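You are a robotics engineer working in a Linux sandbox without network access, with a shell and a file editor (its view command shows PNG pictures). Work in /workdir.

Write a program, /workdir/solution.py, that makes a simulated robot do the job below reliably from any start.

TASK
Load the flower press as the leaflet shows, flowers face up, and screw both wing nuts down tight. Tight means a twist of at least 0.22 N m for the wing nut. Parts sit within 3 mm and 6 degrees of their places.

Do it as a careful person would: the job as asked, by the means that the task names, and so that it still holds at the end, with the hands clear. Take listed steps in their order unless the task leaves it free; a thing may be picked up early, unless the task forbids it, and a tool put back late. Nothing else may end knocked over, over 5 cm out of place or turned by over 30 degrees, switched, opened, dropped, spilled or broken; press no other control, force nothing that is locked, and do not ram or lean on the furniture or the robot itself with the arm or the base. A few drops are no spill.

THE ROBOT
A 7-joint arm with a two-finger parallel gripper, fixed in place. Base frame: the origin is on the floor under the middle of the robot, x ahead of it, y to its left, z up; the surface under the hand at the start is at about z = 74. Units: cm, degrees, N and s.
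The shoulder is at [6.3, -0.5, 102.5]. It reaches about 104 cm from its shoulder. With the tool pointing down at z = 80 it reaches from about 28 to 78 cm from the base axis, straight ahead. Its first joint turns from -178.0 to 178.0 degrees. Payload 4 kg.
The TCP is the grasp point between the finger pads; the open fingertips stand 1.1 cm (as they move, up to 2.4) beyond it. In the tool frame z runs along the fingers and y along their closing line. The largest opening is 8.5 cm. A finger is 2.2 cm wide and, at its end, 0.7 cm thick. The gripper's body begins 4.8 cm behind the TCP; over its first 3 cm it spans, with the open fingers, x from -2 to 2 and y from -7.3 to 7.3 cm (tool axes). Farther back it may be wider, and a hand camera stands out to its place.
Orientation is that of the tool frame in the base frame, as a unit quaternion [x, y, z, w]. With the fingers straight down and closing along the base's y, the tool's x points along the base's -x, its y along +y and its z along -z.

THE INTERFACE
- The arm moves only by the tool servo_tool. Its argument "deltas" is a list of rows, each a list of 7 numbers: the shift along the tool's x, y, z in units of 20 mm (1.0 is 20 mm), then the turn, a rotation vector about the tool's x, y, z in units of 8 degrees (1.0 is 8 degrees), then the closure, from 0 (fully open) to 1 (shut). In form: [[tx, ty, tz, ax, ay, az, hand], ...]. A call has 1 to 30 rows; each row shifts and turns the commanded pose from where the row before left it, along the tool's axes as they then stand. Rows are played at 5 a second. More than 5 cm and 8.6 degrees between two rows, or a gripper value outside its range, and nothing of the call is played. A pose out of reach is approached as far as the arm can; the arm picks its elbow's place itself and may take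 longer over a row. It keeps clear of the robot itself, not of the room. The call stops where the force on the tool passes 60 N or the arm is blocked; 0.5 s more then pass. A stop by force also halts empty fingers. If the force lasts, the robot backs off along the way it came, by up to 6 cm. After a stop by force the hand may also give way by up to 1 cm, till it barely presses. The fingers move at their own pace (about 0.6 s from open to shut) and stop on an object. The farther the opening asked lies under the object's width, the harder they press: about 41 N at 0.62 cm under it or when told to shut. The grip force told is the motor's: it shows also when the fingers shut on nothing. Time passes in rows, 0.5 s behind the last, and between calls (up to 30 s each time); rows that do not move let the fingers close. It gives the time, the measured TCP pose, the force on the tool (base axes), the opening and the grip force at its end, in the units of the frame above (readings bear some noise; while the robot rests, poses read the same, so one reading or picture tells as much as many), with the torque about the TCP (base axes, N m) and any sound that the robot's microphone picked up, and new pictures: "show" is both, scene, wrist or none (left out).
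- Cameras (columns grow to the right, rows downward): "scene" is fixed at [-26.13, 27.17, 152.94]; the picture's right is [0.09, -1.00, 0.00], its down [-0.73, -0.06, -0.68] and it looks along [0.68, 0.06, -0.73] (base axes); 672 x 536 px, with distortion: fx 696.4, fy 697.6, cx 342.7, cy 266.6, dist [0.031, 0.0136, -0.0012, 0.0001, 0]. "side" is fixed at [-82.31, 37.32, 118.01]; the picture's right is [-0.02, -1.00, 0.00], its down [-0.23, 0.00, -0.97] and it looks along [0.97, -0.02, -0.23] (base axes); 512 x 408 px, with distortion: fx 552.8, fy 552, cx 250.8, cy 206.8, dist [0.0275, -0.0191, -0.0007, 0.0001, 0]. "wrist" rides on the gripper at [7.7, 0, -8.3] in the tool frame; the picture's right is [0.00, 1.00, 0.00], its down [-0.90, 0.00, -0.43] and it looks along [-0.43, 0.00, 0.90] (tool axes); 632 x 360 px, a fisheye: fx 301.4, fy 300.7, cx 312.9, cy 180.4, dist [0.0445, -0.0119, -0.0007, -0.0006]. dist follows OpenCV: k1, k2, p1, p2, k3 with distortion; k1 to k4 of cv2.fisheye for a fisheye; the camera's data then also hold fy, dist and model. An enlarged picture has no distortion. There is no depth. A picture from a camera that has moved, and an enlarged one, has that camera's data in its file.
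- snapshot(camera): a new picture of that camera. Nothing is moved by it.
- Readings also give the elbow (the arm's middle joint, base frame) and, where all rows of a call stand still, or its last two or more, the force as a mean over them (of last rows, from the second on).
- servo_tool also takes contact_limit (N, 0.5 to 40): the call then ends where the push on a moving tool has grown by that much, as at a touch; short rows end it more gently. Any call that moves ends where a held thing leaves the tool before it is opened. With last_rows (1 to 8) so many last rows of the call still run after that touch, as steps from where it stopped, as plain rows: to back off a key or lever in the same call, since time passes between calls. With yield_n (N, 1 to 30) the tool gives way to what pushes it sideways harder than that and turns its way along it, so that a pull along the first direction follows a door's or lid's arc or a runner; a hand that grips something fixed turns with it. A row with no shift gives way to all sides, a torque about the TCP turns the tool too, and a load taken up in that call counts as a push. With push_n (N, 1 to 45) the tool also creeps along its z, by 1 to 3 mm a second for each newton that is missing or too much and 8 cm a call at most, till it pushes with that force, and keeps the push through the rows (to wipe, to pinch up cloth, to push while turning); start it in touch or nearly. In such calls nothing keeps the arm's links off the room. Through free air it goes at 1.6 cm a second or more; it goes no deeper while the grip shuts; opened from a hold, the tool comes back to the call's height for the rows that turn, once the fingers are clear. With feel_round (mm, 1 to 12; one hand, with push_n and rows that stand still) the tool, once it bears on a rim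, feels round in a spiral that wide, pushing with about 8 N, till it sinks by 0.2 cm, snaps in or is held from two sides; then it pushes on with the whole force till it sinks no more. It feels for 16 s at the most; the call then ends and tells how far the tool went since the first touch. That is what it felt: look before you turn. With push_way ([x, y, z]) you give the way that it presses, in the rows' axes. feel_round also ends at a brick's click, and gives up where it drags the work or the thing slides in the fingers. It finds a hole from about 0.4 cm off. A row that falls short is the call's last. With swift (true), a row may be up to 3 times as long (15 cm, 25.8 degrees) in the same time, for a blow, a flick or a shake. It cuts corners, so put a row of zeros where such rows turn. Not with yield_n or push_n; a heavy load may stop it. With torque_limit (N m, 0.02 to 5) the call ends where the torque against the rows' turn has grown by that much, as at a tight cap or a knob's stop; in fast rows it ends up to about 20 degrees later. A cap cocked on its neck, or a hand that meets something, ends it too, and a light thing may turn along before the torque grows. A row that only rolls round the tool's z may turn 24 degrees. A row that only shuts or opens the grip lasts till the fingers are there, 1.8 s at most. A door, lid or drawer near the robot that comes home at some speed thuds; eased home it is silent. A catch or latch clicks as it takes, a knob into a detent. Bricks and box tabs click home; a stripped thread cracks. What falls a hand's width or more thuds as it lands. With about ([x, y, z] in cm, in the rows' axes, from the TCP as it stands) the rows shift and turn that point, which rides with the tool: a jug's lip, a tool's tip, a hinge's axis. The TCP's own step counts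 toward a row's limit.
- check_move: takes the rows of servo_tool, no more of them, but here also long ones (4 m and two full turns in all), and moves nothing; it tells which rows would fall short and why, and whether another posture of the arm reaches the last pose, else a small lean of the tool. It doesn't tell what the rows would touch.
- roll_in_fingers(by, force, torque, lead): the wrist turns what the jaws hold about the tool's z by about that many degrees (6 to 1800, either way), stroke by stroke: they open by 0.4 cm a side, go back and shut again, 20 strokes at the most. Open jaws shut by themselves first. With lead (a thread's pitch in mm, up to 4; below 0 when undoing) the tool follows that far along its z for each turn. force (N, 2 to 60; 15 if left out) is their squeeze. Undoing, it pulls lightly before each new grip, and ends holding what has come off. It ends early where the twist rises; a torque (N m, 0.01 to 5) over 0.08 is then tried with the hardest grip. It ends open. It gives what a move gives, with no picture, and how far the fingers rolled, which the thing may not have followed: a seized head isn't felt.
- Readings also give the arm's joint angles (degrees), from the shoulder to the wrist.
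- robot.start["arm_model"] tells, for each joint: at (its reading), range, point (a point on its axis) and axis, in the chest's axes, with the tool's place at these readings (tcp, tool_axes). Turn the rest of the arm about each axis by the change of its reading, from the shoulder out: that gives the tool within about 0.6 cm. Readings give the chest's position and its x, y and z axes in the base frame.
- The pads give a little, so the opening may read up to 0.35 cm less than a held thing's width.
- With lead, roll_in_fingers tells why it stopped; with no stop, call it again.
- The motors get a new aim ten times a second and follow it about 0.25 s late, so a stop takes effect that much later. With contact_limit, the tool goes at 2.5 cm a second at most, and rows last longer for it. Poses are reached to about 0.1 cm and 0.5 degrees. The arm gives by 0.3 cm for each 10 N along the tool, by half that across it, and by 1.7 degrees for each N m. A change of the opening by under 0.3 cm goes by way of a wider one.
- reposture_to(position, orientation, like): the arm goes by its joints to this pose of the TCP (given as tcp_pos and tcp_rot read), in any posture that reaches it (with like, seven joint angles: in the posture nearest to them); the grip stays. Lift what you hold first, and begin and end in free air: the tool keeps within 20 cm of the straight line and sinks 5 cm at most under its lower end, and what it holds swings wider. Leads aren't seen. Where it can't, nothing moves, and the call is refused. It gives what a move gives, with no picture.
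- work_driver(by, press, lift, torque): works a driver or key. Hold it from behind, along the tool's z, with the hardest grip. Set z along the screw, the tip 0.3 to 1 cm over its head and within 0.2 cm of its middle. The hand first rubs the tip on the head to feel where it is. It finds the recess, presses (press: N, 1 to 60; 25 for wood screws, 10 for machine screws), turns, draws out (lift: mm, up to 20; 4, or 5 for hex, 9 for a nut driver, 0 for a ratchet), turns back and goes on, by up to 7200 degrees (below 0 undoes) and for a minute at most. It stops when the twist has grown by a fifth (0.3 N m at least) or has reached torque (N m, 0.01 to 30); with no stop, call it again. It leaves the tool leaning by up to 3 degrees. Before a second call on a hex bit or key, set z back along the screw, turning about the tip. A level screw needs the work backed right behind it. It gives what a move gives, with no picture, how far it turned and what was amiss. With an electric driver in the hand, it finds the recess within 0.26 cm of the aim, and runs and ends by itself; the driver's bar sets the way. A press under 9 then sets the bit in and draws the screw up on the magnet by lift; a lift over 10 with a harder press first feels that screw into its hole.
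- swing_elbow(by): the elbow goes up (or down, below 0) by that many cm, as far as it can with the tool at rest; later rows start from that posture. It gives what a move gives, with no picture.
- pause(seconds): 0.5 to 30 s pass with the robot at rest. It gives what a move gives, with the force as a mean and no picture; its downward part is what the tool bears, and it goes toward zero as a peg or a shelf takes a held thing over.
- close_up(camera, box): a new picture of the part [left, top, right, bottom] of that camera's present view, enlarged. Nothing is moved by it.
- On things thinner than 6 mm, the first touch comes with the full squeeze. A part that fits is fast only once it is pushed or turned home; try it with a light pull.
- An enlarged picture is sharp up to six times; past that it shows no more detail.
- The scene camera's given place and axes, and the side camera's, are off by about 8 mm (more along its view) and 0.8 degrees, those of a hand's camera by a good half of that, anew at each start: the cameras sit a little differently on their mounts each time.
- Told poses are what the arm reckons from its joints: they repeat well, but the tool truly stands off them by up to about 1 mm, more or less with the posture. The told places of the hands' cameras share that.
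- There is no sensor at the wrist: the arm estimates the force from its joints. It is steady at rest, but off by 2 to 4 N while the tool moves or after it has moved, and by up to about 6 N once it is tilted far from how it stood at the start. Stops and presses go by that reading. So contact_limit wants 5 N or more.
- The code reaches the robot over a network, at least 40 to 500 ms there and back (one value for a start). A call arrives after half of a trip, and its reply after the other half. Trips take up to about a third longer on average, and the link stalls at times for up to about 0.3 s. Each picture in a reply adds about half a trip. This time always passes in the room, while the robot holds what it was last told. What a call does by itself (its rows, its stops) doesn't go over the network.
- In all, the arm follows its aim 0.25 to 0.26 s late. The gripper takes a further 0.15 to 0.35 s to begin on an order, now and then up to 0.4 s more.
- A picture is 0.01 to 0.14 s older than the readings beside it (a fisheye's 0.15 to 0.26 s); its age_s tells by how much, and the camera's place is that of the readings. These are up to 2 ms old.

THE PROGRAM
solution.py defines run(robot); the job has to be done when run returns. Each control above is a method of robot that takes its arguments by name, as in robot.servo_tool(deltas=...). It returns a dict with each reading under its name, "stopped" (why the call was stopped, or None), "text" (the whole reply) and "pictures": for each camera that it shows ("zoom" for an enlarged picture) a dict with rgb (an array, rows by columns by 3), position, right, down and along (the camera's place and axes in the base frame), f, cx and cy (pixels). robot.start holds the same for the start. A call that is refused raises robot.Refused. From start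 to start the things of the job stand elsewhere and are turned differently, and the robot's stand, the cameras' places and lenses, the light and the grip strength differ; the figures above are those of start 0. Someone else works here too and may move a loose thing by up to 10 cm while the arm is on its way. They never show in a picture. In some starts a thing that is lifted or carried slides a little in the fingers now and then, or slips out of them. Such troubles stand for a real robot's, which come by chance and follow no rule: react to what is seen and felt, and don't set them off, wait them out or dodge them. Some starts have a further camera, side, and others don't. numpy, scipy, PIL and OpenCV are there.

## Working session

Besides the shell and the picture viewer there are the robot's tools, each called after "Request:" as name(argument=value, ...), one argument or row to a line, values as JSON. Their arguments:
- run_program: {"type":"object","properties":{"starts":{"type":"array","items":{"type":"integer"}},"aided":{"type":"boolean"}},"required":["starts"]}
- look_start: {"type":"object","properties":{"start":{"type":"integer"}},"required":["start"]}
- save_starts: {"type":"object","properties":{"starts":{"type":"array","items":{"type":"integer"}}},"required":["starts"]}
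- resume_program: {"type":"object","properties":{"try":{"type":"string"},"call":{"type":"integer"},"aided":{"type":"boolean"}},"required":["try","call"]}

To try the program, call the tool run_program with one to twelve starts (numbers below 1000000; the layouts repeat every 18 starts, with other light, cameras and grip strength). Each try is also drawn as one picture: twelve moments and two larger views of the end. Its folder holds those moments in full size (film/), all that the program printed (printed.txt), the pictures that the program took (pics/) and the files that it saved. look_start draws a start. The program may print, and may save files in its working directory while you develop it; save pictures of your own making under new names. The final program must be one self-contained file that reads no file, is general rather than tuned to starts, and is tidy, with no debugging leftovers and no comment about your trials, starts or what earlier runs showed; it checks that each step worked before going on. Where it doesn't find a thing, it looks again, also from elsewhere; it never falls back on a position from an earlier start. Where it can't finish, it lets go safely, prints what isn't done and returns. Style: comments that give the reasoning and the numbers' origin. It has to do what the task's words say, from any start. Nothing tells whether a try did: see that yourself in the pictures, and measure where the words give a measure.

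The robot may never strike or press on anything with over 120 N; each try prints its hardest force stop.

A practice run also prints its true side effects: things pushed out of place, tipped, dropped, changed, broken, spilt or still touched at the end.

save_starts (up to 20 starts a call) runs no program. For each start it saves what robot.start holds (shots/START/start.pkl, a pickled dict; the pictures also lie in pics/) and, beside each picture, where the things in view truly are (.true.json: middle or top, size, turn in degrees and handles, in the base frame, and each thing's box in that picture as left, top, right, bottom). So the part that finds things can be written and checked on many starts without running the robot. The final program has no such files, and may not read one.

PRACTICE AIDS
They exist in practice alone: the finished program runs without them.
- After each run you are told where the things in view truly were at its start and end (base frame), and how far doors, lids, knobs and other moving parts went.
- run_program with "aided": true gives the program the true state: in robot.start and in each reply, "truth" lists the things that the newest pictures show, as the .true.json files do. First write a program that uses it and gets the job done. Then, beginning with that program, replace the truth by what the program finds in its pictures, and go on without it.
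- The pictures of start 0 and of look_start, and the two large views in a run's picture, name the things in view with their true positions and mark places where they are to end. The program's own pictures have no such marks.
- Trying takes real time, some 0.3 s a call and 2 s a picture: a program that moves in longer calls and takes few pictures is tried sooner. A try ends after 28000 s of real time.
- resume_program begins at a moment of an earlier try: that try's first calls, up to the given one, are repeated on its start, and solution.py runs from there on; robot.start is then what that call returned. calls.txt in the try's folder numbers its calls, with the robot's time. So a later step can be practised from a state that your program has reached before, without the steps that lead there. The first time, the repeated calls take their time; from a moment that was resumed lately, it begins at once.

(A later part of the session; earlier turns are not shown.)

Request:
run_program(
  starts=[32,33,34,35,36,43,46,48],
)

```text
start 32: the program ran to its end; ended at 985 s after 501 calls; force stops 0; side effects: none; picture: runs/032_start32/film.png
truly, at the start (base frame, cm): felt pad middle [21.4, 35.5, 76.2], turned -45.0 degrees; yellow flower card middle [58.8, 9.3, 76.1], turned -45.0 degrees; felt pad middle [27.0, 41.2, 76.2], turned -45.0 degrees; blue flower card middle [53.2, 3.7, 76.1], turned -45.0 degrees; felt pad middle [32.7, 46.8, 76.2], turned -45.0 degrees; pink flower card middle [64.5, 15.0, 76.1], turned -45.0 degrees; felt pad middle [38.3, 52.5, 76.2], turned -45.0 degrees; press lid middle [70.1, 20.6, 76.5], turned -45.0 degrees; rubber buffer middle [40.7, 32.1, 75.6], turned 109.0 degrees; washer middle [41.2, 27.4,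 76.2], turned 135.0 degrees; rubber buffer middle [46.0, 45.3, 75.6], turned 48.0 degrees; washer middle [45.1, 23.5, 76.2], turned 135.0 degrees; wing nut middle [48.9, 21.1, 76.1], turned -57.0 degrees; wing nut middle [38.5, 24.5, 76.1], turned -14.0 degrees; press base middle [49.9, 32.2, 78.5], turned -45.0 degrees; press board middle [53.4, 35.7, 75.1], turned -45.0 degrees
truly, at the end (base frame, cm): felt pad middle [49.9, 32.1, 78.9], turned -45.0 degrees; yellow flower card middle [49.9, 32.2, 77.1], turned -45.0 degrees; felt pad middle [49.9, 32.2, 78.2], turned -45.0 degrees; blue flower card middle [49.9, 32.2, 77.8], turned -44.0 degrees; felt pad middle [49.9, 32.1, 76.8], turned -45.0 degrees; pink flower card middle [49.8, 32.2, 78.5], turned -45.0 degrees; felt pad middle [49.8, 32.1, 77.5], turned -45.0 degrees; press lid middle [49.9, 32.2, 79.6], turned -45.0 degrees; rubber buffer middle [45.7, 36.3, 80.5], turned 105.0 degrees; washer middle [45.7, 36.3, 81.0], turned 122.0 degrees; rubber buffer middle [54.1, 28.1, 80.5], turned 38.0 degrees; washer middle [54.1, 28.1, 81.0], turned 150.0 degrees; wing nut middle [54.1, 28.0, 82.0], turned -65.0 degrees; wing nut middle [45.7, 36.3, 82.0], turned 129.0 degrees; press base middle [49.9, 32.2, 78.5], turned -45.0 degrees; press board middle [53.4, 35.7, 75.1], turned -45.0 degrees
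#500 The press is loaded and both wing nuts are tight.
#501 end cpu 138

start 33: the program ran to its end; ended at 1039 s after 516 calls; force stops 0; side effects: none; picture: runs/032_start33/film.png
truly, at the start (base frame, cm): felt pad middle [17.8, 39.0, 76.2], turned -45.0 degrees; yellow flower card middle [55.3, 12.9, 76.1], turned -45.0 degrees; felt pad middle [23.5, 44.7, 76.2], turned -45.0 degrees; blue flower card middle [49.6, 7.2, 76.1], turned -45.0 degrees; felt pad middle [29.1, 50.3, 76.2], turned -45.0 degrees; pink flower card middle [61.0, 18.5, 76.1], turned -45.0 degrees; felt pad middle [34.8, 56.0, 76.2], turned -45.0 degrees; press lid middle [66.6, 24.2, 76.5], turned -45.0 degrees; rubber buffer middle [57.7, 36.9, 75.6], turned -85.0 degrees; washer middle [37.6, 31.0, 76.2], turned 135.0 degrees; rubber buffer middle [43.6, 49.2, 75.6], turned -168.0 degrees; washer middle [41.6, 27.0, 76.2], turned 135.0 degrees; wing nut middle [27.7, 25.9, 76.1], turned 144.0 degrees; wing nut middle [32.2, 28.0, 76.1], turned 78.0 degrees; press base middle [46.3, 35.7, 78.5], turned -45.0 degrees; press board middle [49.9, 39.2, 75.1], turned -45.0 degrees
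truly, at the end (base frame, cm): felt pad middle [46.3, 35.7, 78.9], turned -44.0 degrees; yellow flower card middle [46.3, 35.8, 77.1], turned -44.0 degrees; felt pad middle [46.3, 35.7, 78.2], turned -44.0 degrees; blue flower card middle [46.3, 35.8, 77.8], turned -45.0 degrees; felt pad middle [46.3, 35.7, 76.8], turned -45.0 degrees; pink flower card middle [46.3, 35.7, 78.5], turned -44.0 degrees; felt pad middle [46.3, 35.7, 77.5], turned -44.0 degrees; press lid middle [46.3, 35.7, 79.6], turned -44.0 degrees; rubber buffer middle [50.5, 31.6, 80.5], turned -81.0 degrees; washer middle [42.1, 39.9, 81.0], turned 142.0 degrees; rubber buffer middle [42.1, 39.9, 80.5], turned -179.0 degrees; washer middle [50.5, 31.6, 81.0], turned 143.0 degrees; wing nut middle [50.5, 31.6, 82.0], turned -57.0 degrees; wing nut middle [42.1, 39.9, 82.0], turned -153.0 degrees; press base middle [46.3, 35.8, 78.5], turned -45.0 degrees; press board middle [49.8, 39.3, 75.1], turned -45.0 degrees
#426 Trying again: the fingers did not close on the wing nut's hub.
#515 The press is loaded and both wing nuts are tight.
#516 end cpu 131

start 34: the program ran to its end; ended at 1150 s after 505 calls; force stops 0; side effects: none; picture: runs/032_start34/film.png
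truly, at the start (base frame, cm): felt pad middle [21.4, 35.5, 76.2], turned -45.0 degrees; yellow flower card middle [58.8, 9.3, 76.1], turned -45.0 degrees; felt pad middle [27.0, 41.2, 76.2], turned -45.0 degrees; blue flower card middle [53.2, 3.7, 76.1], turned -45.0 degrees; felt pad middle [32.7, 46.8, 76.2], turned -45.0 degrees; pink flower card middle [64.5, 15.0, 76.1], turned -45.0 degrees; felt pad middle [38.3, 52.5, 76.2], turned -45.0 degrees; press lid middle [70.1, 20.6, 76.5], turned -45.0 degrees; rubber buffer middle [62.9, 31.6, 75.6], turned -62.0 degrees; washer middle [41.2, 27.4, 76.2], turned 135.0 degrees; rubber buffer middle [41.3, 33.2, 75.6], turned 0.0 degrees; washer middle [45.1, 23.5, 76.2], turned 135.0 degrees; wing nut middle [50.6, 15.1, 76.1], turned 35.0 degrees; wing nut middle [59.4, 23.6, 76.1], turned 54.0 degrees; press base middle [49.9, 32.2, 78.5], turned -45.0 degrees; press board middle [53.4, 35.7, 75.1], turned -45.0 degrees
truly, at the end (base frame, cm): felt pad middle [49.9, 32.2, 78.9], turned -45.0 degrees; yellow flower card middle [49.8, 32.3, 77.1], turned -44.0 degrees; felt pad middle [49.7, 32.3, 78.2], turned -45.0 degrees; blue flower card middle [49.8, 32.3, 77.8], turned -45.0 degrees; felt pad middle [49.8, 32.2, 76.8], turned -45.0 degrees; pink flower card middle [49.8, 32.2, 78.5], turned -45.0 degrees; felt pad middle [49.7, 32.2, 77.5], turned -44.0 degrees; press lid middle [49.8, 32.2, 79.6], turned -44.0 degrees; rubber buffer middle [54.1, 28.1, 80.5], turned -65.0 degrees; washer middle [45.6, 36.4, 81.0], turned 129.0 degrees; rubber buffer middle [45.6, 36.4, 80.5], turned -10.0 degrees; washer middle [54.1, 28.1, 81.0], turned 129.0 degrees; wing nut middle [54.0, 28.1, 82.0], turned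 119.0 degrees; wing nut middle [45.6, 36.4, 82.0], turned -144.0 degrees; press base middle [49.8, 32.2, 78.5], turned -44.0 degrees; press board middle [53.4, 35.7, 75.1], turned -45.0 degrees
#504 The press is loaded and both wing nuts are tight.
#505 end cpu 135

start 35: the program ran to its end; ended at 946 s after 499 calls; force stops 0; side effects: none; picture: runs/032_start35/film.png
truly, at the start (base frame, cm): felt pad middle [28.4, 42.6, 76.2], turned -45.0 degrees; yellow flower card middle [65.9, 16.4, 76.1], turned -45.0 degrees; felt pad middle [34.1, 48.2, 76.2], turned -45.0 degrees; blue flower card middle [60.2, 10.7, 76.1], turned -45.0 degrees; felt pad middle [39.7, 53.9, 76.2], turned -45.0 degrees; pink flower card middle [71.6, 22.1, 76.1], turned -45.0 degrees; felt pad middle [45.4, 59.5, 76.2], turned -45.0 degrees; press lid middle [77.2, 27.7, 76.5], turned -45.0 degrees; rubber buffer middle [56.3, 22.9, 75.6], turned -4.0 degrees; washer middle [48.2, 34.5, 76.2], turned 135.0 degrees; rubber buffer middle [68.7, 36.4, 75.6], turned 100.0 degrees; washer middle [52.2, 30.5, 76.2], turned 135.0 degrees; wing nut middle [38.2, 30.3, 76.1], turned -119.0 degrees; wing nut middle [46.1, 22.1, 76.1], turned 169.0 degrees
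truly, at the end (base frame, cm): felt pad middle [56.9, 39.3, 78.9], turned -44.0 degrees; yellow flower card middle [56.9, 39.3, 77.1], turned -45.0 degrees; felt pad middle [57.0, 39.3, 78.2], turned -45.0 degrees; blue flower card middle [57.0, 39.3, 77.8], turned -44.0 degrees; felt pad middle [56.9, 39.2, 76.8], turned -45.0 degrees; pink flower card middle [56.9, 39.3, 78.5], turned -45.0 degrees; felt pad middle [57.0, 39.3, 77.5], turned -45.0 degrees; press lid middle [57.0, 39.3, 79.6], turned -44.0 degrees; rubber buffer middle [61.2, 35.2, 80.5], turned -8.0 degrees; washer middle [52.7, 43.4, 81.0], turned 130.0 degrees; rubber buffer middle [52.7, 43.4, 80.5], turned 86.0 degrees; washer middle [61.2, 35.2, 81.0], turned 107.0 degrees; wing nut middle [52.7, 43.4, 82.0], turned -55.0 degrees; wing nut middle [61.1, 35.1, 82.0], turned -67.0 degrees; press base middle [56.9, 39.3, 78.5], turned -45.0 degrees; press board middle [60.5, 42.8, 75.1], turned -45.0 degrees
#498 The press is loaded and both wing nuts are tight.
#499 end cpu 132

start 36: the program ran to its end; ended at 1087 s after 569 calls; force stops 0; side effects: none; picture: runs/032_start36/film.png
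truly, at the start (base frame, cm): felt pad middle [17.8, 39.0, 76.2], turned -45.0 degrees; yellow flower card middle [55.3, 12.9, 76.1], turned -45.0 degrees; felt pad middle [23.5, 44.7, 76.2], turned -45.0 degrees; blue flower card middle [49.6, 7.2, 76.1], turned -45.0 degrees; felt pad middle [29.1, 50.3, 76.2], turned -45.0 degrees; pink flower card middle [61.0, 18.5, 76.1], turned -45.0 degrees; felt pad middle [34.8, 56.0, 76.2], turned -45.0 degrees; press lid middle [66.6, 24.2, 76.5], turned -45.0 degrees; rubber buffer middle [23.9, 26.0, 74.9], turned 126.0 degrees; washer middle [37.6, 31.0, 76.2], turned 135.0 degrees; rubber buffer middle [48.9, 22.8, 75.6], turned -49.0 degrees; washer middle [41.6, 27.0, 76.2], turned 135.0 degrees; wing nut middle [34.6, 39.9, 76.1], turned 174.0 degrees; wing nut middle [36.6, 15.7, 76.1], turned -44.0 degrees; press base middle [46.3, 35.7, 78.5], turned -45.0 degrees; press board middle [49.9, 39.2, 75.1], turned -45.0 degrees
truly, at the end (base frame, cm): felt pad middle [46.3, 35.8, 78.9], turned -45.0 degrees; yellow flower card middle [46.3, 35.8, 77.1], turned -45.0 degrees; felt pad middle [46.3, 35.7, 78.2], turned -45.0 degrees; blue flower card middle [46.3, 35.8, 77.8], turned -45.0 degrees; felt pad middle [46.3, 35.8, 76.8], turned -45.0 degrees; pink flower card middle [46.4, 35.8, 78.5], turned -45.0 degrees; felt pad middle [46.3, 35.8, 77.5], turned -45.0 degrees; press lid middle [46.3, 35.8, 79.6], turned -45.0 degrees; rubber buffer middle [50.5, 31.7, 80.5], turned 121.0 degrees; washer middle [42.1, 39.9, 81.0], turned 129.0 degrees; rubber buffer middle [42.1, 39.9, 80.5], turned -38.0 degrees; washer middle [50.5, 31.7, 81.0], turned 127.0 degrees; wing nut middle [42.1, 39.9, 82.0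], turned -145.0 degrees; wing nut middle [50.5, 31.6, 82.0], turned 32.0 degrees; press base middle [46.3, 35.8, 78.5], turned -45.0 degrees; press board middle [49.9, 39.3, 75.1], turned -45.0 degrees
#220 Trying again: the buffer is no longer where it was.
#568 The press is loaded and both wing nuts are tight.
#569 end cpu 147

start 43: the program ran to its end; ended at 920 s after 506 calls; force stops 0; side effects: none; picture: runs/032_start43/film.png
truly, at the start (base frame, cm): felt pad middle [24.9, 39.0, 76.2], turned -45.0 degrees; yellow flower card middle [62.4, 12.9, 76.1], turned -45.0 degrees; felt pad middle [30.5, 44.7, 76.2], turned -45.0 degrees; blue flower card middle [56.7, 7.2, 76.1], turned -45.0 degrees; felt pad middle [36.2, 50.3, 76.2], turned -45.0 degrees; pink flower card middle [68.0, 18.5, 76.1], turned -45.0 degrees; felt pad middle [41.9, 56.0, 76.2], turned -45.0 degrees; press lid middle [73.7, 24.2, 76.5], turned -45.0 degrees; rubber buffer middle [43.6, 36.3, 75.6], turned -9.0 degrees; washer middle [44.7, 31.0, 76.2], turned 135.0 degrees; rubber buffer middle [46.7, 15.8, 75.6], turned -81.0 degrees; washer middle [48.6, 27.0, 76.2], turned 135.0 degrees; wing nut middle [57.1, 24.3, 76.1], turned -115.0 degrees; wing nut middle [48.1, 8.5, 74.9], turned 149.0 degrees; press base middle [53.4, 35.7, 78.5], turned -45.0 degrees; press board middle [56.9, 39.2, 75.1], turned -45.0 degrees
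truly, at the end (base frame, cm): felt pad middle [53.5, 35.6, 78.9], turned -45.0 degrees; yellow flower card middle [53.4, 35.7, 77.1], turned -45.0 degrees; felt pad middle [53.4, 35.7, 78.2], turned -44.0 degrees; blue flower card middle [53.5, 35.7, 77.8], turned -45.0 degrees; felt pad middle [53.4, 35.7, 76.8], turned -45.0 degrees; pink flower card middle [53.5, 35.7, 78.5], turned -45.0 degrees; felt pad middle [53.4, 35.7, 77.5], turned -45.0 degrees; press lid middle [53.5, 35.7, 79.6], turned -45.0 degrees; rubber buffer middle [49.3, 39.9, 80.5], turned -13.0 degrees; washer middle [49.2, 39.9, 81.0], turned 147.0 degrees; rubber buffer middle [57.7, 31.6, 80.5], turned -87.0 degrees; washer middle [57.7, 31.6, 81.0], turned 148.0 degrees; wing nut middle [49.2, 39.9, 82.0], turned -64.0 degrees; wing nut middle [57.6, 31.6, 82.0], turned -163.0 degrees; press base middle [53.4, 35.7, 78.5], turned -45.0 degrees; press board middle [56.9, 39.3, 75.1], turned -45.0 degrees
#505 The press is loaded and both wing nuts are tight.
#506 end cpu 134

start 46: the program ran to its end; ended at 1021 s after 535 calls; force stops 0; side effects: none; picture: runs/032_start46/film.png
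truly, at the start (base frame, cm): felt pad middle [17.8, 53.2, 76.2], turned -45.0 degrees; yellow flower card middle [55.3, 27.0, 76.1], turned -45.0 degrees; felt pad middle [23.5, 58.8, 76.2], turned -45.0 degrees; blue flower card middle [49.6, 21.4, 76.1], turned -45.0 degrees; felt pad middle [29.1, 64.5, 76.2], turned -45.0 degrees; pink flower card middle [61.0, 32.7, 76.1], turned -45.0 degrees; felt pad middle [34.8, 70.1, 76.2], turned -45.0 degrees; press lid middle [66.6, 38.3, 76.5], turned -45.0 degrees; rubber buffer middle [40.0, 37.2, 75.6], turned 58.0 degrees; washer middle [37.6, 45.1, 76.2], turned 135.0 degrees; rubber buffer middle [35.9, 48.4, 75.6], turned -167.0 degrees; washer middle [41.6, 41.2, 76.2], turned 135.0 degrees; wing nut middle [39.5, 26.4, 76.1], turned -109.0 degrees; wing nut middle [25.2, 38.0, 74.5], turned -67.0 degrees; press base middle [46.3, 49.9, 78.5], turned -45.0 degrees; press board middle [49.9, 53.4, 75.1], turned -45.0 degrees
truly, at the end (base frame, cm): felt pad middle [46.3, 50.0, 78.9], turned -45.0 degrees; yellow flower card middle [46.3, 50.0, 77.1], turned -45.0 degrees; felt pad middle [46.3, 49.9, 78.2], turned -45.0 degrees; blue flower card middle [46.3, 49.9, 77.8], turned -45.0 degrees; felt pad middle [46.4, 49.9, 76.8], turned -45.0 degrees; pink flower card middle [46.3, 50.0, 78.5], turned -45.0 degrees; felt pad middle [46.4, 50.0, 77.5], turned -45.0 degrees; press lid middle [46.3, 49.9, 79.6], turned -45.0 degrees; rubber buffer middle [50.5, 45.8, 80.5], turned 43.0 degrees; washer middle [42.1, 54.1, 81.0], turned 144.0 degrees; rubber buffer middle [42.2, 54.1, 80.5], turned -178.0 degrees; washer middle [50.6, 45.8, 81.0], turned 140.0 degrees; wing nut middle [42.1, 54.1, 82.0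], turned -46.0 degrees; wing nut middle [50.5, 45.8, 82.0], turned 131.0 degrees; press base middle [46.3, 49.9, 78.5], turned -45.0 degrees; press board middle [49.9, 53.4, 75.1], turned -45.0 degrees
#534 The press is loaded and both wing nuts are tight.
#535 end cpu 136

start 48: the program ran to its end; ended at 958 s after 517 calls; force stops 0; side effects: none; picture: runs/032_start48/film.png
truly, at the start (base frame, cm): felt pad middle [14.3, 42.6, 76.2], turned -45.0 degrees; yellow flower card middle [51.8, 16.4, 76.1], turned -45.0 degrees; felt pad middle [19.9, 48.2, 76.2], turned -45.0 degrees; blue flower card middle [46.1, 10.7, 76.1], turned -45.0 degrees; felt pad middle [25.6, 53.9, 76.2], turned -45.0 degrees; pink flower card middle [57.4, 22.1, 76.1], turned -45.0 degrees; felt pad middle [31.3, 59.5, 76.2], turned -45.0 degrees; press lid middle [63.1, 27.7, 76.5], turned -45.0 degrees; rubber buffer middle [33.0, 69.1, 75.6], turned 77.0 degrees; washer middle [34.1, 34.5, 76.2], turned 135.0 degrees; rubber buffer middle [70.2, 32.5, 75.6], turned -132.0 degrees; washer middle [38.0, 30.5, 76.2], turned 135.0 degrees; wing nut middle [49.7, 41.4, 76.1], turned 173.0 degrees; wing nut middle [28.9, 23.4, 76.1], turned -15.0 degrees; press base middle [42.8, 39.2, 78.5], turned -45.0 degrees; press board middle [46.3, 42.8, 75.1], turned -45.0 degrees
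truly, at the end (base frame, cm): felt pad middle [42.7, 39.3, 78.9], turned -45.0 degrees; yellow flower card middle [42.7, 39.4, 77.1], turned -44.0 degrees; felt pad middle [42.7, 39.3, 78.2], turned -44.0 degrees; blue flower card middle [42.7, 39.3, 77.8], turned -45.0 degrees; felt pad middle [42.7, 39.3, 76.8], turned -44.0 degrees; pink flower card middle [42.7, 39.4, 78.5], turned -45.0 degrees; felt pad middle [42.7, 39.3, 77.5], turned -44.0 degrees; press lid middle [42.7, 39.3, 79.6], turned -45.0 degrees; rubber buffer middle [38.6, 43.5, 80.5], turned 73.0 degrees; washer middle [38.6, 43.4, 81.0], turned 129.0 degrees; rubber buffer middle [46.9, 35.2, 80.5], turned -146.0 degrees; washer middle [47.0, 35.2, 81.0], turned 131.0 degrees; wing nut middle [38.6, 43.4, 82.0], turned -129.0 degrees; wing nut middle [47.0, 35.2, 82.0], turned 118.0 degrees; press base middle [42.8, 39.3, 78.5], turned -45.0 degrees; press board middle [46.3, 42.8, 75.1], turned -45.0 degrees
#516 The press is loaded and both wing nuts are tight.
#517 end cpu 133
```

```bash
cd /workdir; ls; ls dev src; cat dev/build.sh; wc -l src/*.py solution.py; ls runs 2>/dev/null | tail -20
```

```text
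__pycache__
dev
pics
runs
shots
solution.py
src
start0
tmp
dev:
ba0.py
build.sh
c.sh
cont.py
e1.py
e2.py
e3.py
e4.py
e5.py
ed.py
exp.sh
g.sh
geo1.py
geo2.py
geo3.py
inject.py
lib0.py
load.py
mont.py
nuts.py
off.py
rec.sh
t1.py
t2.py
t3.py
t4.py
t5.py
t6.py
trace.py
tt.sh
vis.py
vm.py

src:
a_geometry.py
b_models.py
c_vision.py
d_finding.py
e_arm.py
f_planning.py
g_job.py
h_nuts.py
#!/bin/bash
# the final program: the sources alone
cd /workdir; cat src/*.py > solution.py; python3 -m py_compile solution.py; wc -l solution.py
   190 src/a_geometry.py
    95 src/b_models.py
   150 src/c_vision.py
   351 src/d_finding.py
   182 src/e_arm.py
   195 src/f_planning.py
   515 src/g_job.py
   203 src/h_nuts.py
  1978 solution.py
  3859 total
023_start8
024_start8
025_start12
025_start7
025_start8
025_start9
026_start7
027_start7
028_start7
029_start7
030_start7
031_start7
032_start32
032_start33
032_start34
032_start35
032_start36
032_start43
032_start46
032_start48
```

```bash
cd /workdir; cat src/a_geometry.py src/b_models.py src/c_vision.py
```

```text
"""Loads the flower press as its leaflet shows and screws both wing nuts down tight.

A fixed camera gives the board's rough place. The hand camera then surveys the board, is calibrated on the
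plates and the fingertips, and finds each part by fitting its edges. Each part is taken with a grasp that keeps
the hand clear, found anew in the hand, threaded on the studs and checked on its seat. A part that lies badly
is set down upright and taken again; one that has slipped or been moved is looked for. The nuts are turned half
a turn at a time till the torque stops the wrist. Lengths are in cm, angles in degrees, forces in N.
"""
import contextlib
import functools
import itertools

import cv2
import numpy as np
from scipy.ndimage import maximum_filter1d
from scipy.optimize import least_squares, linear_sum_assignment
from scipy.spatial.transform import Rotation

EX, EY, EZ = np.eye(3)


# ---------------------------------------------------------------- poses (4 x 4 matrices, cm and degrees)

def pose(rotation=np.eye(3), place=(0, 0, 0)):
    matrix = np.eye(4)
    matrix[:3, :3], matrix[:3, 3] = rotation, place
    return matrix


def shift(x=0.0, y=0.0, z=0.0):
    return pose(place=(x, y, z))


def turn(axis, degrees):
    return pose(Rotation.from_rotvec(np.radians(degrees) * np.asarray(axis, float)).as_matrix())


def inverse(matrix):
    return np.linalg.inv(matrix)


def apply(matrix, points):
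    return np.asarray(points, float) @ matrix[:3, :3].T + matrix[:3, 3]


def unit(vectors):
    return vectors / np.maximum(np.linalg.norm(vectors, axis=-1, keepdims=True), 1e-9)


def wrap(degrees, period=360):
    return (degrees + period / 2) % period - period / 2


def heading(vector):
    return np.degrees(np.arctan2(vector[1], vector[0]))


def angle_between(a, b):
    return np.degrees(np.arccos(np.clip(unit(a) @ unit(b), -1, 1)))


def tilt_of(matrix):
    return angle_between(matrix[:3, 2], EZ)


def distance(a, b):
    return np.linalg.norm(a[:3, 3] - b[:3, 3])


def level(place, degrees=0.0):
    """An upright frame at the place, its x along the given heading."""
    return shift(*place) @ turn(EZ, degrees)


def levelled(at):
    """A fitted pose, set level if it is so within the fit's noise."""
    return at if tilt_of(at) > 2 else level(at[:3, 3], heading(at[:3, 0]))


def pointing_down(place, degrees):
    """The tool with its fingers straight down and its x (the camera's side) along the given heading."""
    return level(place, degrees) @ turn(EX, 180)


def least_turn(a, b):
    """The smallest turn that takes the direction a to the direction b."""
    return turn(unit(np.cross(a, b)), angle_between(a, b))


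# ---------------------------------------------------------------- shapes made of convex prisms

def circle(radius, centre=(0, 0), corners=36):
    angles = np.arange(corners) * 2 * np.pi / corners
    return np.column_stack([np.cos(angles), np.sin(angles)]) * radius + centre


def rectangle(x0, x1, y0, y1):
    return np.array([[x0, y0], [x1, y0], [x1, y1], [x0, y1]], float)


def raised(outline, z):
    return np.column_stack([outline, np.full(len(outline), z)])


class Prism:
    """A convex outline (anticlockwise) drawn out from z = low to z = high, then set at a pose."""

    def __init__(self, outline, low, high, at=np.eye(4)):
        outline = np.asarray(outline, float)
        self.plan, self.at = (outline, low, high), at
        side = np.roll(outline, -1, axis=0) - outline
        normals = np.vstack([raised(unit(side[:, ::-1] * [1, -1]), 0), -EZ, EZ])
        self.low, self.high = apply(at, raised(outline, low)), apply(at, raised(outline, high))
        self.corners = np.vstack([self.low, self.high])
        self.normals = normals @ at[:3, :3].T
        self.offsets = (self.corners @ self.normals.T).max(axis=0)

    def placed(self, at):
        return Prism(*self.plan, at @ self.at)

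    def skin(self, spacing):
        """Points all over the surface, about so far apart."""
        def steps(a, b):
            return np.linspace(a, b, int(np.linalg.norm(b - a, axis=-1).max() / spacing) + 2)

        rings = [0 * self.low + self.low.mean(axis=0), self.low, self.high, 0 * self.high + self.high.mean(axis=0)]
        return np.vstack([steps(p, q)[1:] for a, b in zip(rings, rings[1:]) for ring in steps(a, b)[1:]
                          for p, q in zip(ring, np.roll(ring, 1, axis=0))])

    def edges(self):
        """Each edge as its two ends and the normals of the two faces that meet there."""
        count = len(self.low)
        for i in range(count):
            j = (i + 1) % count
            yield self.low[i], self.low[j], self.normals[i], self.normals[-2]
            yield self.high[i], self.high[j], self.normals[i], self.normals[-1]
            yield self.low[j], self.high[j], self.normals[i], self.normals[j]

    def crossing(self, points, eye):
        """Where the lines from the points (0) to the eye (1) enter and leave; they miss if enter > leave."""
        rate = (eye - points) @ self.normals.T
        at = (self.offsets - points @ self.normals.T) / np.where(np.abs(rate) < 1e-9, 1e-9, rate)
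        return np.where(rate < 0, at, -np.inf).max(axis=1), np.where(rate >= 0, at, np.inf).min(axis=1)

    def hides(self, points, eye):
        enter, leave = self.crossing(points, eye)
        return (enter < leave) & (leave > 1e-3) & (enter < 1)


def box(x0, x1, y0, y1, z0, z1, at=np.eye(4)):
    return Prism(rectangle(x0, x1, y0, y1), z0, z1, at)


class Shape:
    """What a part looks like: its solids, the rims on its flat faces, and points along all their edges.

    A rim is (centre x, z, radius, +1 or -1 for the way its face looks). use(point) picks the solids' edges
    that show reliably.
    """

    def __init__(self, solids, rims, spacing, use=None):
        self.solids = solids
        samples = []
        for index, solid in enumerate(solids):
            for a, b, first, second in solid.edges():
                count = max(1, round(np.linalg.norm(b - a) / spacing))
                for point in a + np.outer((np.arange(count) + 0.5) / count, b - a):
                    if use is None or use(point):
                        samples.append([*point, *unit(b - a), *first, *second, index])
        for x, z, radius, way in rims:
            for c, s in circle(1, corners=24):
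                samples.append([x + radius * c, radius * s, z, -s, c, 0, *way * EZ, *way * EZ, 0])
        samples = np.array(samples)
        self.points, self.tangents, self.first, self.second = np.split(samples[:, :12], 4, axis=1)
        self.owner = samples[:, 12]
        # The facets of a round wall meet at 10 degrees and make no line; a rim has the same face twice.
        meet = (self.first * self.second).sum(axis=1)
        self.sharp = (meet < 0.5) | (meet > 0.9999)
        self.corners = np.vstack([solid.corners for solid in solids])
        self.middle = (self.corners.min(axis=0) + self.corners.max(axis=0)) / 2
        self.radius = np.linalg.norm(self.corners - self.middle, axis=1).max()

    def seen_from(self, eye):
        """The indices of the edge points that are in sight."""
        sight = eye - self.points
        first, second = (sight * self.first).sum(axis=1) > 0, (sight * self.second).sum(axis=1) > 0
        index = np.flatnonzero((first != second) | (first & second & self.sharp))
        for number, solid in enumerate(self.solids):
            index = index[(self.owner[index] == number) | ~solid.hides(self.points[index], eye)]
        return index


# ---------------------------------------------------------------- the kit, as measured in close-ups
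# Each part's frame is in the middle of its underside, with z up through its hole or holes.

STUD_X = 5.9            # the studs, and the holes of all plates, are this far from the middle
STUD_TOP, BASE_THICK = 6.7, 1.4
HUB_RADIUS, HUB_HEIGHT, WING_SPAN, WING_THICK = 0.663, 0.805, 3.44, 0.27
RING_RADIUS = 0.955     # buffers and washers alike
WING = [(0.5, 0.12), (1.19, 0.42), (1.71, 1.12), (1.72, 1.59), (1.39, 1.83), (0.96, 1.68), (0.5, 0.7)]
THICKNESS = {"felt pad": 0.4, "yellow card": 0.27, "blue card": 0.27, "pink card": 0.27, "lid": 1.0,
             "buffer": 0.8, "washer": 0.2}


def plate_shape(thickness):
    rims = [(x, z, 0.375, way) for x in (-STUD_X, STUD_X) for z, way in ((0, -1), (thickness, 1))]
    return Shape([box(-7.5, 7.5, -2.5, 2.5, 0, thickness)], rims, 0.4)


def ring_shape(thickness, use=None):
    return Shape([Prism(circle(RING_RADIUS), 0, thickness)], [(0, 0, 0.33, -1), (0, thickness, 0.33, 1)],
                 0.15, use=use)


SHAPES = {name: plate_shape(THICKNESS[name]) for name in ("felt pad", "yellow card", "blue card", "pink card", "lid")}
SHAPES["buffer"] = ring_shape(THICKNESS["buffer"])
SHAPES["washer"] = ring_shape(THICKNESS["washer"], use=lambda p: p[2] > 0.19)  # its wall mirrors the wood
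SHAPES["wing nut"] = Shape(
    [Prism(circle(HUB_RADIUS), 0, HUB_HEIGHT)]
    + [Prism(WING, -WING_THICK / 2, WING_THICK / 2, turn(EZ, a) @ turn(EX, 90)) for a in (0, 180)],
    [(0, 0, 0.33, -1), (0, HUB_HEIGHT, 0.33, 1)], 0.11)

PLATES, RINGS = ("felt pad", "yellow card", "blue card", "pink card", "lid"), ("buffer", "washer")
SMALL = (*RINGS, "wing nut")
# Log red/green and log green/blue, both less the grey felt's, and the share of the face that has a pattern.
LOOKS = {"felt pad": (0, 0, 0), "yellow card": (0.07, 0.45, 0.1), "blue card": (-0.2, -0.12, 0.1),
         "pink card": (0.17, -0.03, 0.1), "lid": (0.08, 0.16, 0.05)}


def stud_shape(places):
    """Studs in the press's frame: M6, chamfered to a 4 mm flat. Their upper 1 cm shows over a full stack."""
    return Shape([Prism(circle(0.301, (x, 0)), STUD_TOP - 1, STUD_TOP - 0.11) for x in places],
                 [(x, STUD_TOP, 0.2, 1) for x in places], 0.06, use=lambda p: p[2] > STUD_TOP - 0.99)


STUDS, STUD = stud_shape((-STUD_X, STUD_X)), stud_shape((0,))
PRESS = [box(-7.5, 7.5, -2.5, 2.5, 0, BASE_THICK)] + [Prism(circle(0.3, (x, 0), 8), 0, STUD_TOP) for x in (-STUD_X, STUD_X)]

# The board's frame is on its face under the middle of the press, x along the press, y away from the robot.
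TABLE_TOP, BOARD_THICK, RISER_HEIGHT = 74.0, 1.2, 0.8
RISERS = [(x, y) for x in (-22.5, 22.5) for y in (-17.8, -9.8, -1.8, 6.2)]
LEAFLET = box(-21.4, 21.4, 0, 0.3, 0, 31, shift(y=12.4) @ turn(EX, -25))
BOARD = [box(-35, 35, -21.5, 31.5, -BOARD_THICK, 0), LEAFLET,
         box(-5.2, 5.2, -3.4, 3.4, 0, 0.7), box(-8.3, 8.3, -1.6, 1.6, 0, 0.7),              # the fences round the press
         *[box(x - 5.1, x + 5.1, y - 1.35, y + 1.35, 0, RISER_HEIGHT) for x, y in RISERS],
         *[Prism(circle(0.65, (x, -9.5), 8), 0, 1.05) for x in (-2.8, 2.8)],                # the washers' posts
         *[Prism(circle(0.3, (side * x, y), 8), 0, 0.45) for x, y in ((4.6, -16.6), (8.6, -9.6)) for side in (-1, 1)]]


# ---------------------------------------------------------------- the hand, in the tool frame

OPEN = 8.5
# The hand camera as the robot tells it; its true mount is found by calibration.
TOLD_MOUNT = shift(7.69, 0, -8.3) @ turn(EY, -25.45) @ turn(EZ, 90)
ACROSS = turn(EZ, 90) @ turn(EX, 90)  # for outlines that are drawn in the tool's y and z


def fingertip(gap):
    """How far the fingertips stand beyond the TCP: they swing on 5.7 cm links (checked by touching the board)."""
    return np.sqrt(5.715 ** 2 - (gap / 2 - 0.6) ** 2) - 3.295


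def fingertip_shape(gap):
    """The pads' front end edges as the hand camera sees them: rounding makes them look 0.3 cm short."""
    end = fingertip(gap) - 0.31
    pads = [box(-1.1, 1.1, gap / 2, gap / 2 + 0.65, end - 3.4, end, turn(EZ, a)) for a in (0, 180)]
    return Shape(pads, [], 0.04, use=lambda p: p[0] > 1.09 and p[2] > end - 0.01 and 0.1 < abs(p[1]) - gap / 2 < 0.55)


def finger_solids(gap):
    """The two pads and the fingers' ends behind them."""
    tip, inner = fingertip(gap), gap / 2
    back = [(inner + 0.2, tip - 4.5), (inner + 2.3, tip - 4.5), (inner + 1.4, tip - 1.2), (inner + 0.75, tip - 0.9),
            (inner + 0.2, tip - 0.9)]
    finger = [box(-1.1, 1.1, inner, inner + 0.72, tip - 3.75, tip), Prism(back, -0.8, 0.8, ACROSS)]
    return finger + [solid.placed(turn(EZ, 180)) for solid in finger]


def hand_solids(gap):
    """The rest, as the side camera shows it: links, palm, wrist, camera, plug, and the arm's own sensor."""
    tip, inner = fingertip(gap), gap / 2
    links = Prism([(0.8, -10.5), (7.3, -9), (7.3, -7), (inner + 2.6, tip - 3.8), (inner + 0.3, tip - 3.8), (0.8, -8)],
                  -1.95, 1.95, ACROSS)
    return [links, links.placed(turn(EZ, 180)), box(-2, 2, -3, 3, -10.5, -4.8), Prism(circle(4.2, corners=10), -35, -10.5),
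            box(4, 10.4, -1.7, 1.7, -13, -8.9), box(-5.1, -2.7, -1.7, 1.7, -13.2, -9), box(3.5, 8.7, -4.7, 4.7, -17.7, -14.7)]


# ---------------------------------------------------------------- pictures, and shapes fitted to their edges

SEEN = 0.6  # the share of its edges that a fit has to meet; a true one meets 0.75 or more, a chance one about 0.3


def sample(image, pixels):
    """The image's values at pixel places that are given as rows by columns by 2."""
    pixels = pixels.astype(np.float32)
    return cv2.remap(image, pixels[..., 0], pixels[..., 1], cv2.INTER_LINEAR, borderMode=cv2.BORDER_REPLICATE)


class View:
    """A picture without distortion, the pose of its camera, and the solids that may stand in front of things."""

    def __init__(self, picture, camera, tool=None, screens=()):
        self.rgb = picture["rgb"].astype(np.float32)
        self.f, self.centre = picture["f"], np.array([picture["cx"], picture["cy"]])
        self.camera, self.tool, self.screens = camera, tool, list(screens)
        self.size = np.array(self.rgb.shape[1::-1])
        self.contrasts = {}

    @property
    def eye(self):
        return self.camera[:3, 3]

    def project(self, points):
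        local = (points - self.eye) @ self.camera[:3, :3]
        return local[..., :2] / np.maximum(local[..., 2:], 0.1) * self.f + self.centre

    def ray(self, pixel):
        return self.camera[:3, :3] @ np.append((np.asarray(pixel) - self.centre) / self.f, 1)

    def on_level(self, pixel, z):
        ray = self.ray(pixel)
        return self.eye + ray * (z - self.eye[2]) / ray[2]

    def pixels_per_cm(self, point):
        return self.f / max((point - self.eye) @ self.camera[:3, 2], 1)

    def shows(self, points):
        pixels = self.project(points)
        shown = ((pixels > 4) & (pixels < self.size - 5)).all(axis=-1)
        for screen in self.screens:
            shown &= ~screen.hides(points, self.eye)
        return shown

    def contrast(self, blur):
        """Log brightness and two log colour ratios. Colour counts for more, as shadows hardly change it."""
        if blur not in self.contrasts:
            r, g, b = np.moveaxis(np.log(cv2.GaussianBlur(self.rgb, (0, 0), blur) + 25), 2, 0)
            self.contrasts[blur] = np.dstack([(r + g + b) / 3, 2.5 * (r - g), 2.5 * (g - b)])
        return self.contrasts[blur]

    def edge_points(self, shape, at):
        """The shape's edge points that this view shows, and the normals of those edges in the picture."""
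        index = shape.seen_from(apply(inverse(at), self.eye))
        index = index[self.shows(apply(at, shape.points[index]))]
        points = shape.points[index]
        along = self.project(apply(at, points + 0.01 * shape.tangents[index])) - self.project(apply(at, points))
        return points, unit(along[:, ::-1] * [1, -1])


def nudged(shape, steps):
    """Poses for rows of (x, y, z in cm, turns about x, y, z in degrees), about the shape's middle."""
    steps = np.atleast_2d(steps)
    poses = np.tile(np.eye(4), (len(steps), 1, 1))
    poses[:, :3, :3] = Rotation.from_rotvec(np.radians(steps[:, 3:])).as_matrix()
    poses[:, :3, 3] = shape.middle + steps[:, :3] - poses[:, :3, :3] @ shape.middle
    return poses


def moved(poses, points):
    return np.einsum("kij,nj->kni", poses[:, :3, :3], points) + poses[:, None, :3, 3]


def search(shape, at, view, spans, step):
    """The pose within +-spans (as in nudged) whose edges lie best on the picture's, tried every step cm."""
    points, normals = view.edge_points(shape, at)
    if len(points) < 12:
        return at
    strides = [step] * 3 + [np.degrees(step / shape.radius)] * 3
    axes = [np.arange(-int(span / stride), int(span / stride) + 1) * stride for span, stride in zip(spans, strides)]
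    poses = at @ nudged(shape, np.array(list(itertools.product(*axes))))
    blur = round(max(1.0, 0.4 * step * view.pixels_per_cm(at[:3, 3])), 1)
    image, scores = view.contrast(blur), []
    for some in np.array_split(poses, len(poses) // 2000 + 1):
        pixels = view.project(moved(some, points))
        change = sample(image, pixels + 1.2 * blur * normals) - sample(image, pixels - 1.2 * blur * normals)
        scores.append(np.tanh(np.linalg.norm(change, axis=2) / 0.4).mean(axis=1))
    return poses[np.argmax(np.concatenate(scores))]


def edge_offsets(view, pixels, normals, reach):
    """For each pixel, how far along its normal the likeliest edge within reach lies, and how plain that is."""
    steps = np.arange(-np.ceil(reach) - 3, np.ceil(reach) + 3.1, 0.5)
    lines = pixels[:, None] + steps[:, None] * normals[:, None]
    along = (normals[:, ::-1] * [1, -1])[:, None]

    def slope(image):
        profile = sum(sample(image, lines + aside * along) for aside in (-1.5, 0, 1.5)) / 3
        return np.linalg.norm(profile[:, 4:] - profile[:, :-4], axis=2)

    strength, plain, steps = slope(view.contrast(0.8)), slope(view.rgb), steps[2:-2]
    peaks = (strength >= np.roll(strength, 1, axis=1)) & (strength >= np.roll(strength, -1, axis=1))
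    merit = peaks * np.sqrt(strength) * np.exp(-0.7 * (steps / reach) ** 2) * (np.abs(steps) <= reach)
    best = merit.argmax(axis=1)
    # The logarithm pulls an edge toward its dark side, so its exact place is taken from the plain values.
    weights = plain ** 3 * (np.abs(steps - steps[best][:, None]) <= 1.5) + 1e-9
    rows = np.arange(len(best))
    return (weights * steps).sum(axis=1) / weights.sum(axis=1), strength[rows, best] * (merit[rows, best] > 0)


def best_of(fits):
    """Of several (pose, share), the one that fits best."""
    return max(fits, key=lambda entry: entry[1])


def fit(shape, at, views, reach, spread):
    """Draws the shape onto the views' edges from up to reach cm off; spread says how free it is (as in nudged).

    Returns the pose and the share of the shape's edges in sight that were met within about a pixel.
    """
    spread = np.asarray(spread, float)
    probes = nudged(shape, np.vstack([np.zeros(6), np.diag(spread) * 1e-3]))
    total, share = np.zeros(6), 0.0
    for stage in (1, 0.7, 0.5, 0.35, 0.25, 0.15, 0, 0):
        slopes, offsets, weights, limits = [], [], [], []
        for view in views:
            points, normals = view.edge_points(shape, at)
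            if len(points):
                pixels = view.project(moved(at @ probes, points))
                limit = max(3.0, stage * reach * view.pixels_per_cm(at[:3, 3]))
                offset, strength = edge_offsets(view, pixels[0], normals, limit)
                slopes.append(((pixels[1:] - pixels[0]) * normals).sum(axis=2).T * 1e3)
                offsets.append(offset)
                weights.append(np.clip((strength - 0.03) / 0.12, 0, 1))  # grain alone gives about 0.03
                limits.append(np.full(len(points), limit))
        if sum(map(len, offsets)) < 12:
            return at, 0.0
        slopes, offsets, weights, limits = map(np.concatenate, (slopes, offsets, weights, limits))
        step = np.zeros(6)
        for _ in range(5):
            weighted = slopes.T * weights / (1 + ((offsets - slopes @ step) / (0.3 * limits)) ** 2) ** 2
            step = np.linalg.solve(weighted @ slopes + 4 * np.eye(6), weighted @ offsets - 4 * total)
        total += step
        at = at @ nudged(shape, step * spread)[0]
        share = np.mean((np.abs(offsets - slopes @ step) < 1.5) & (weights > 0.25))
    return at, share
```

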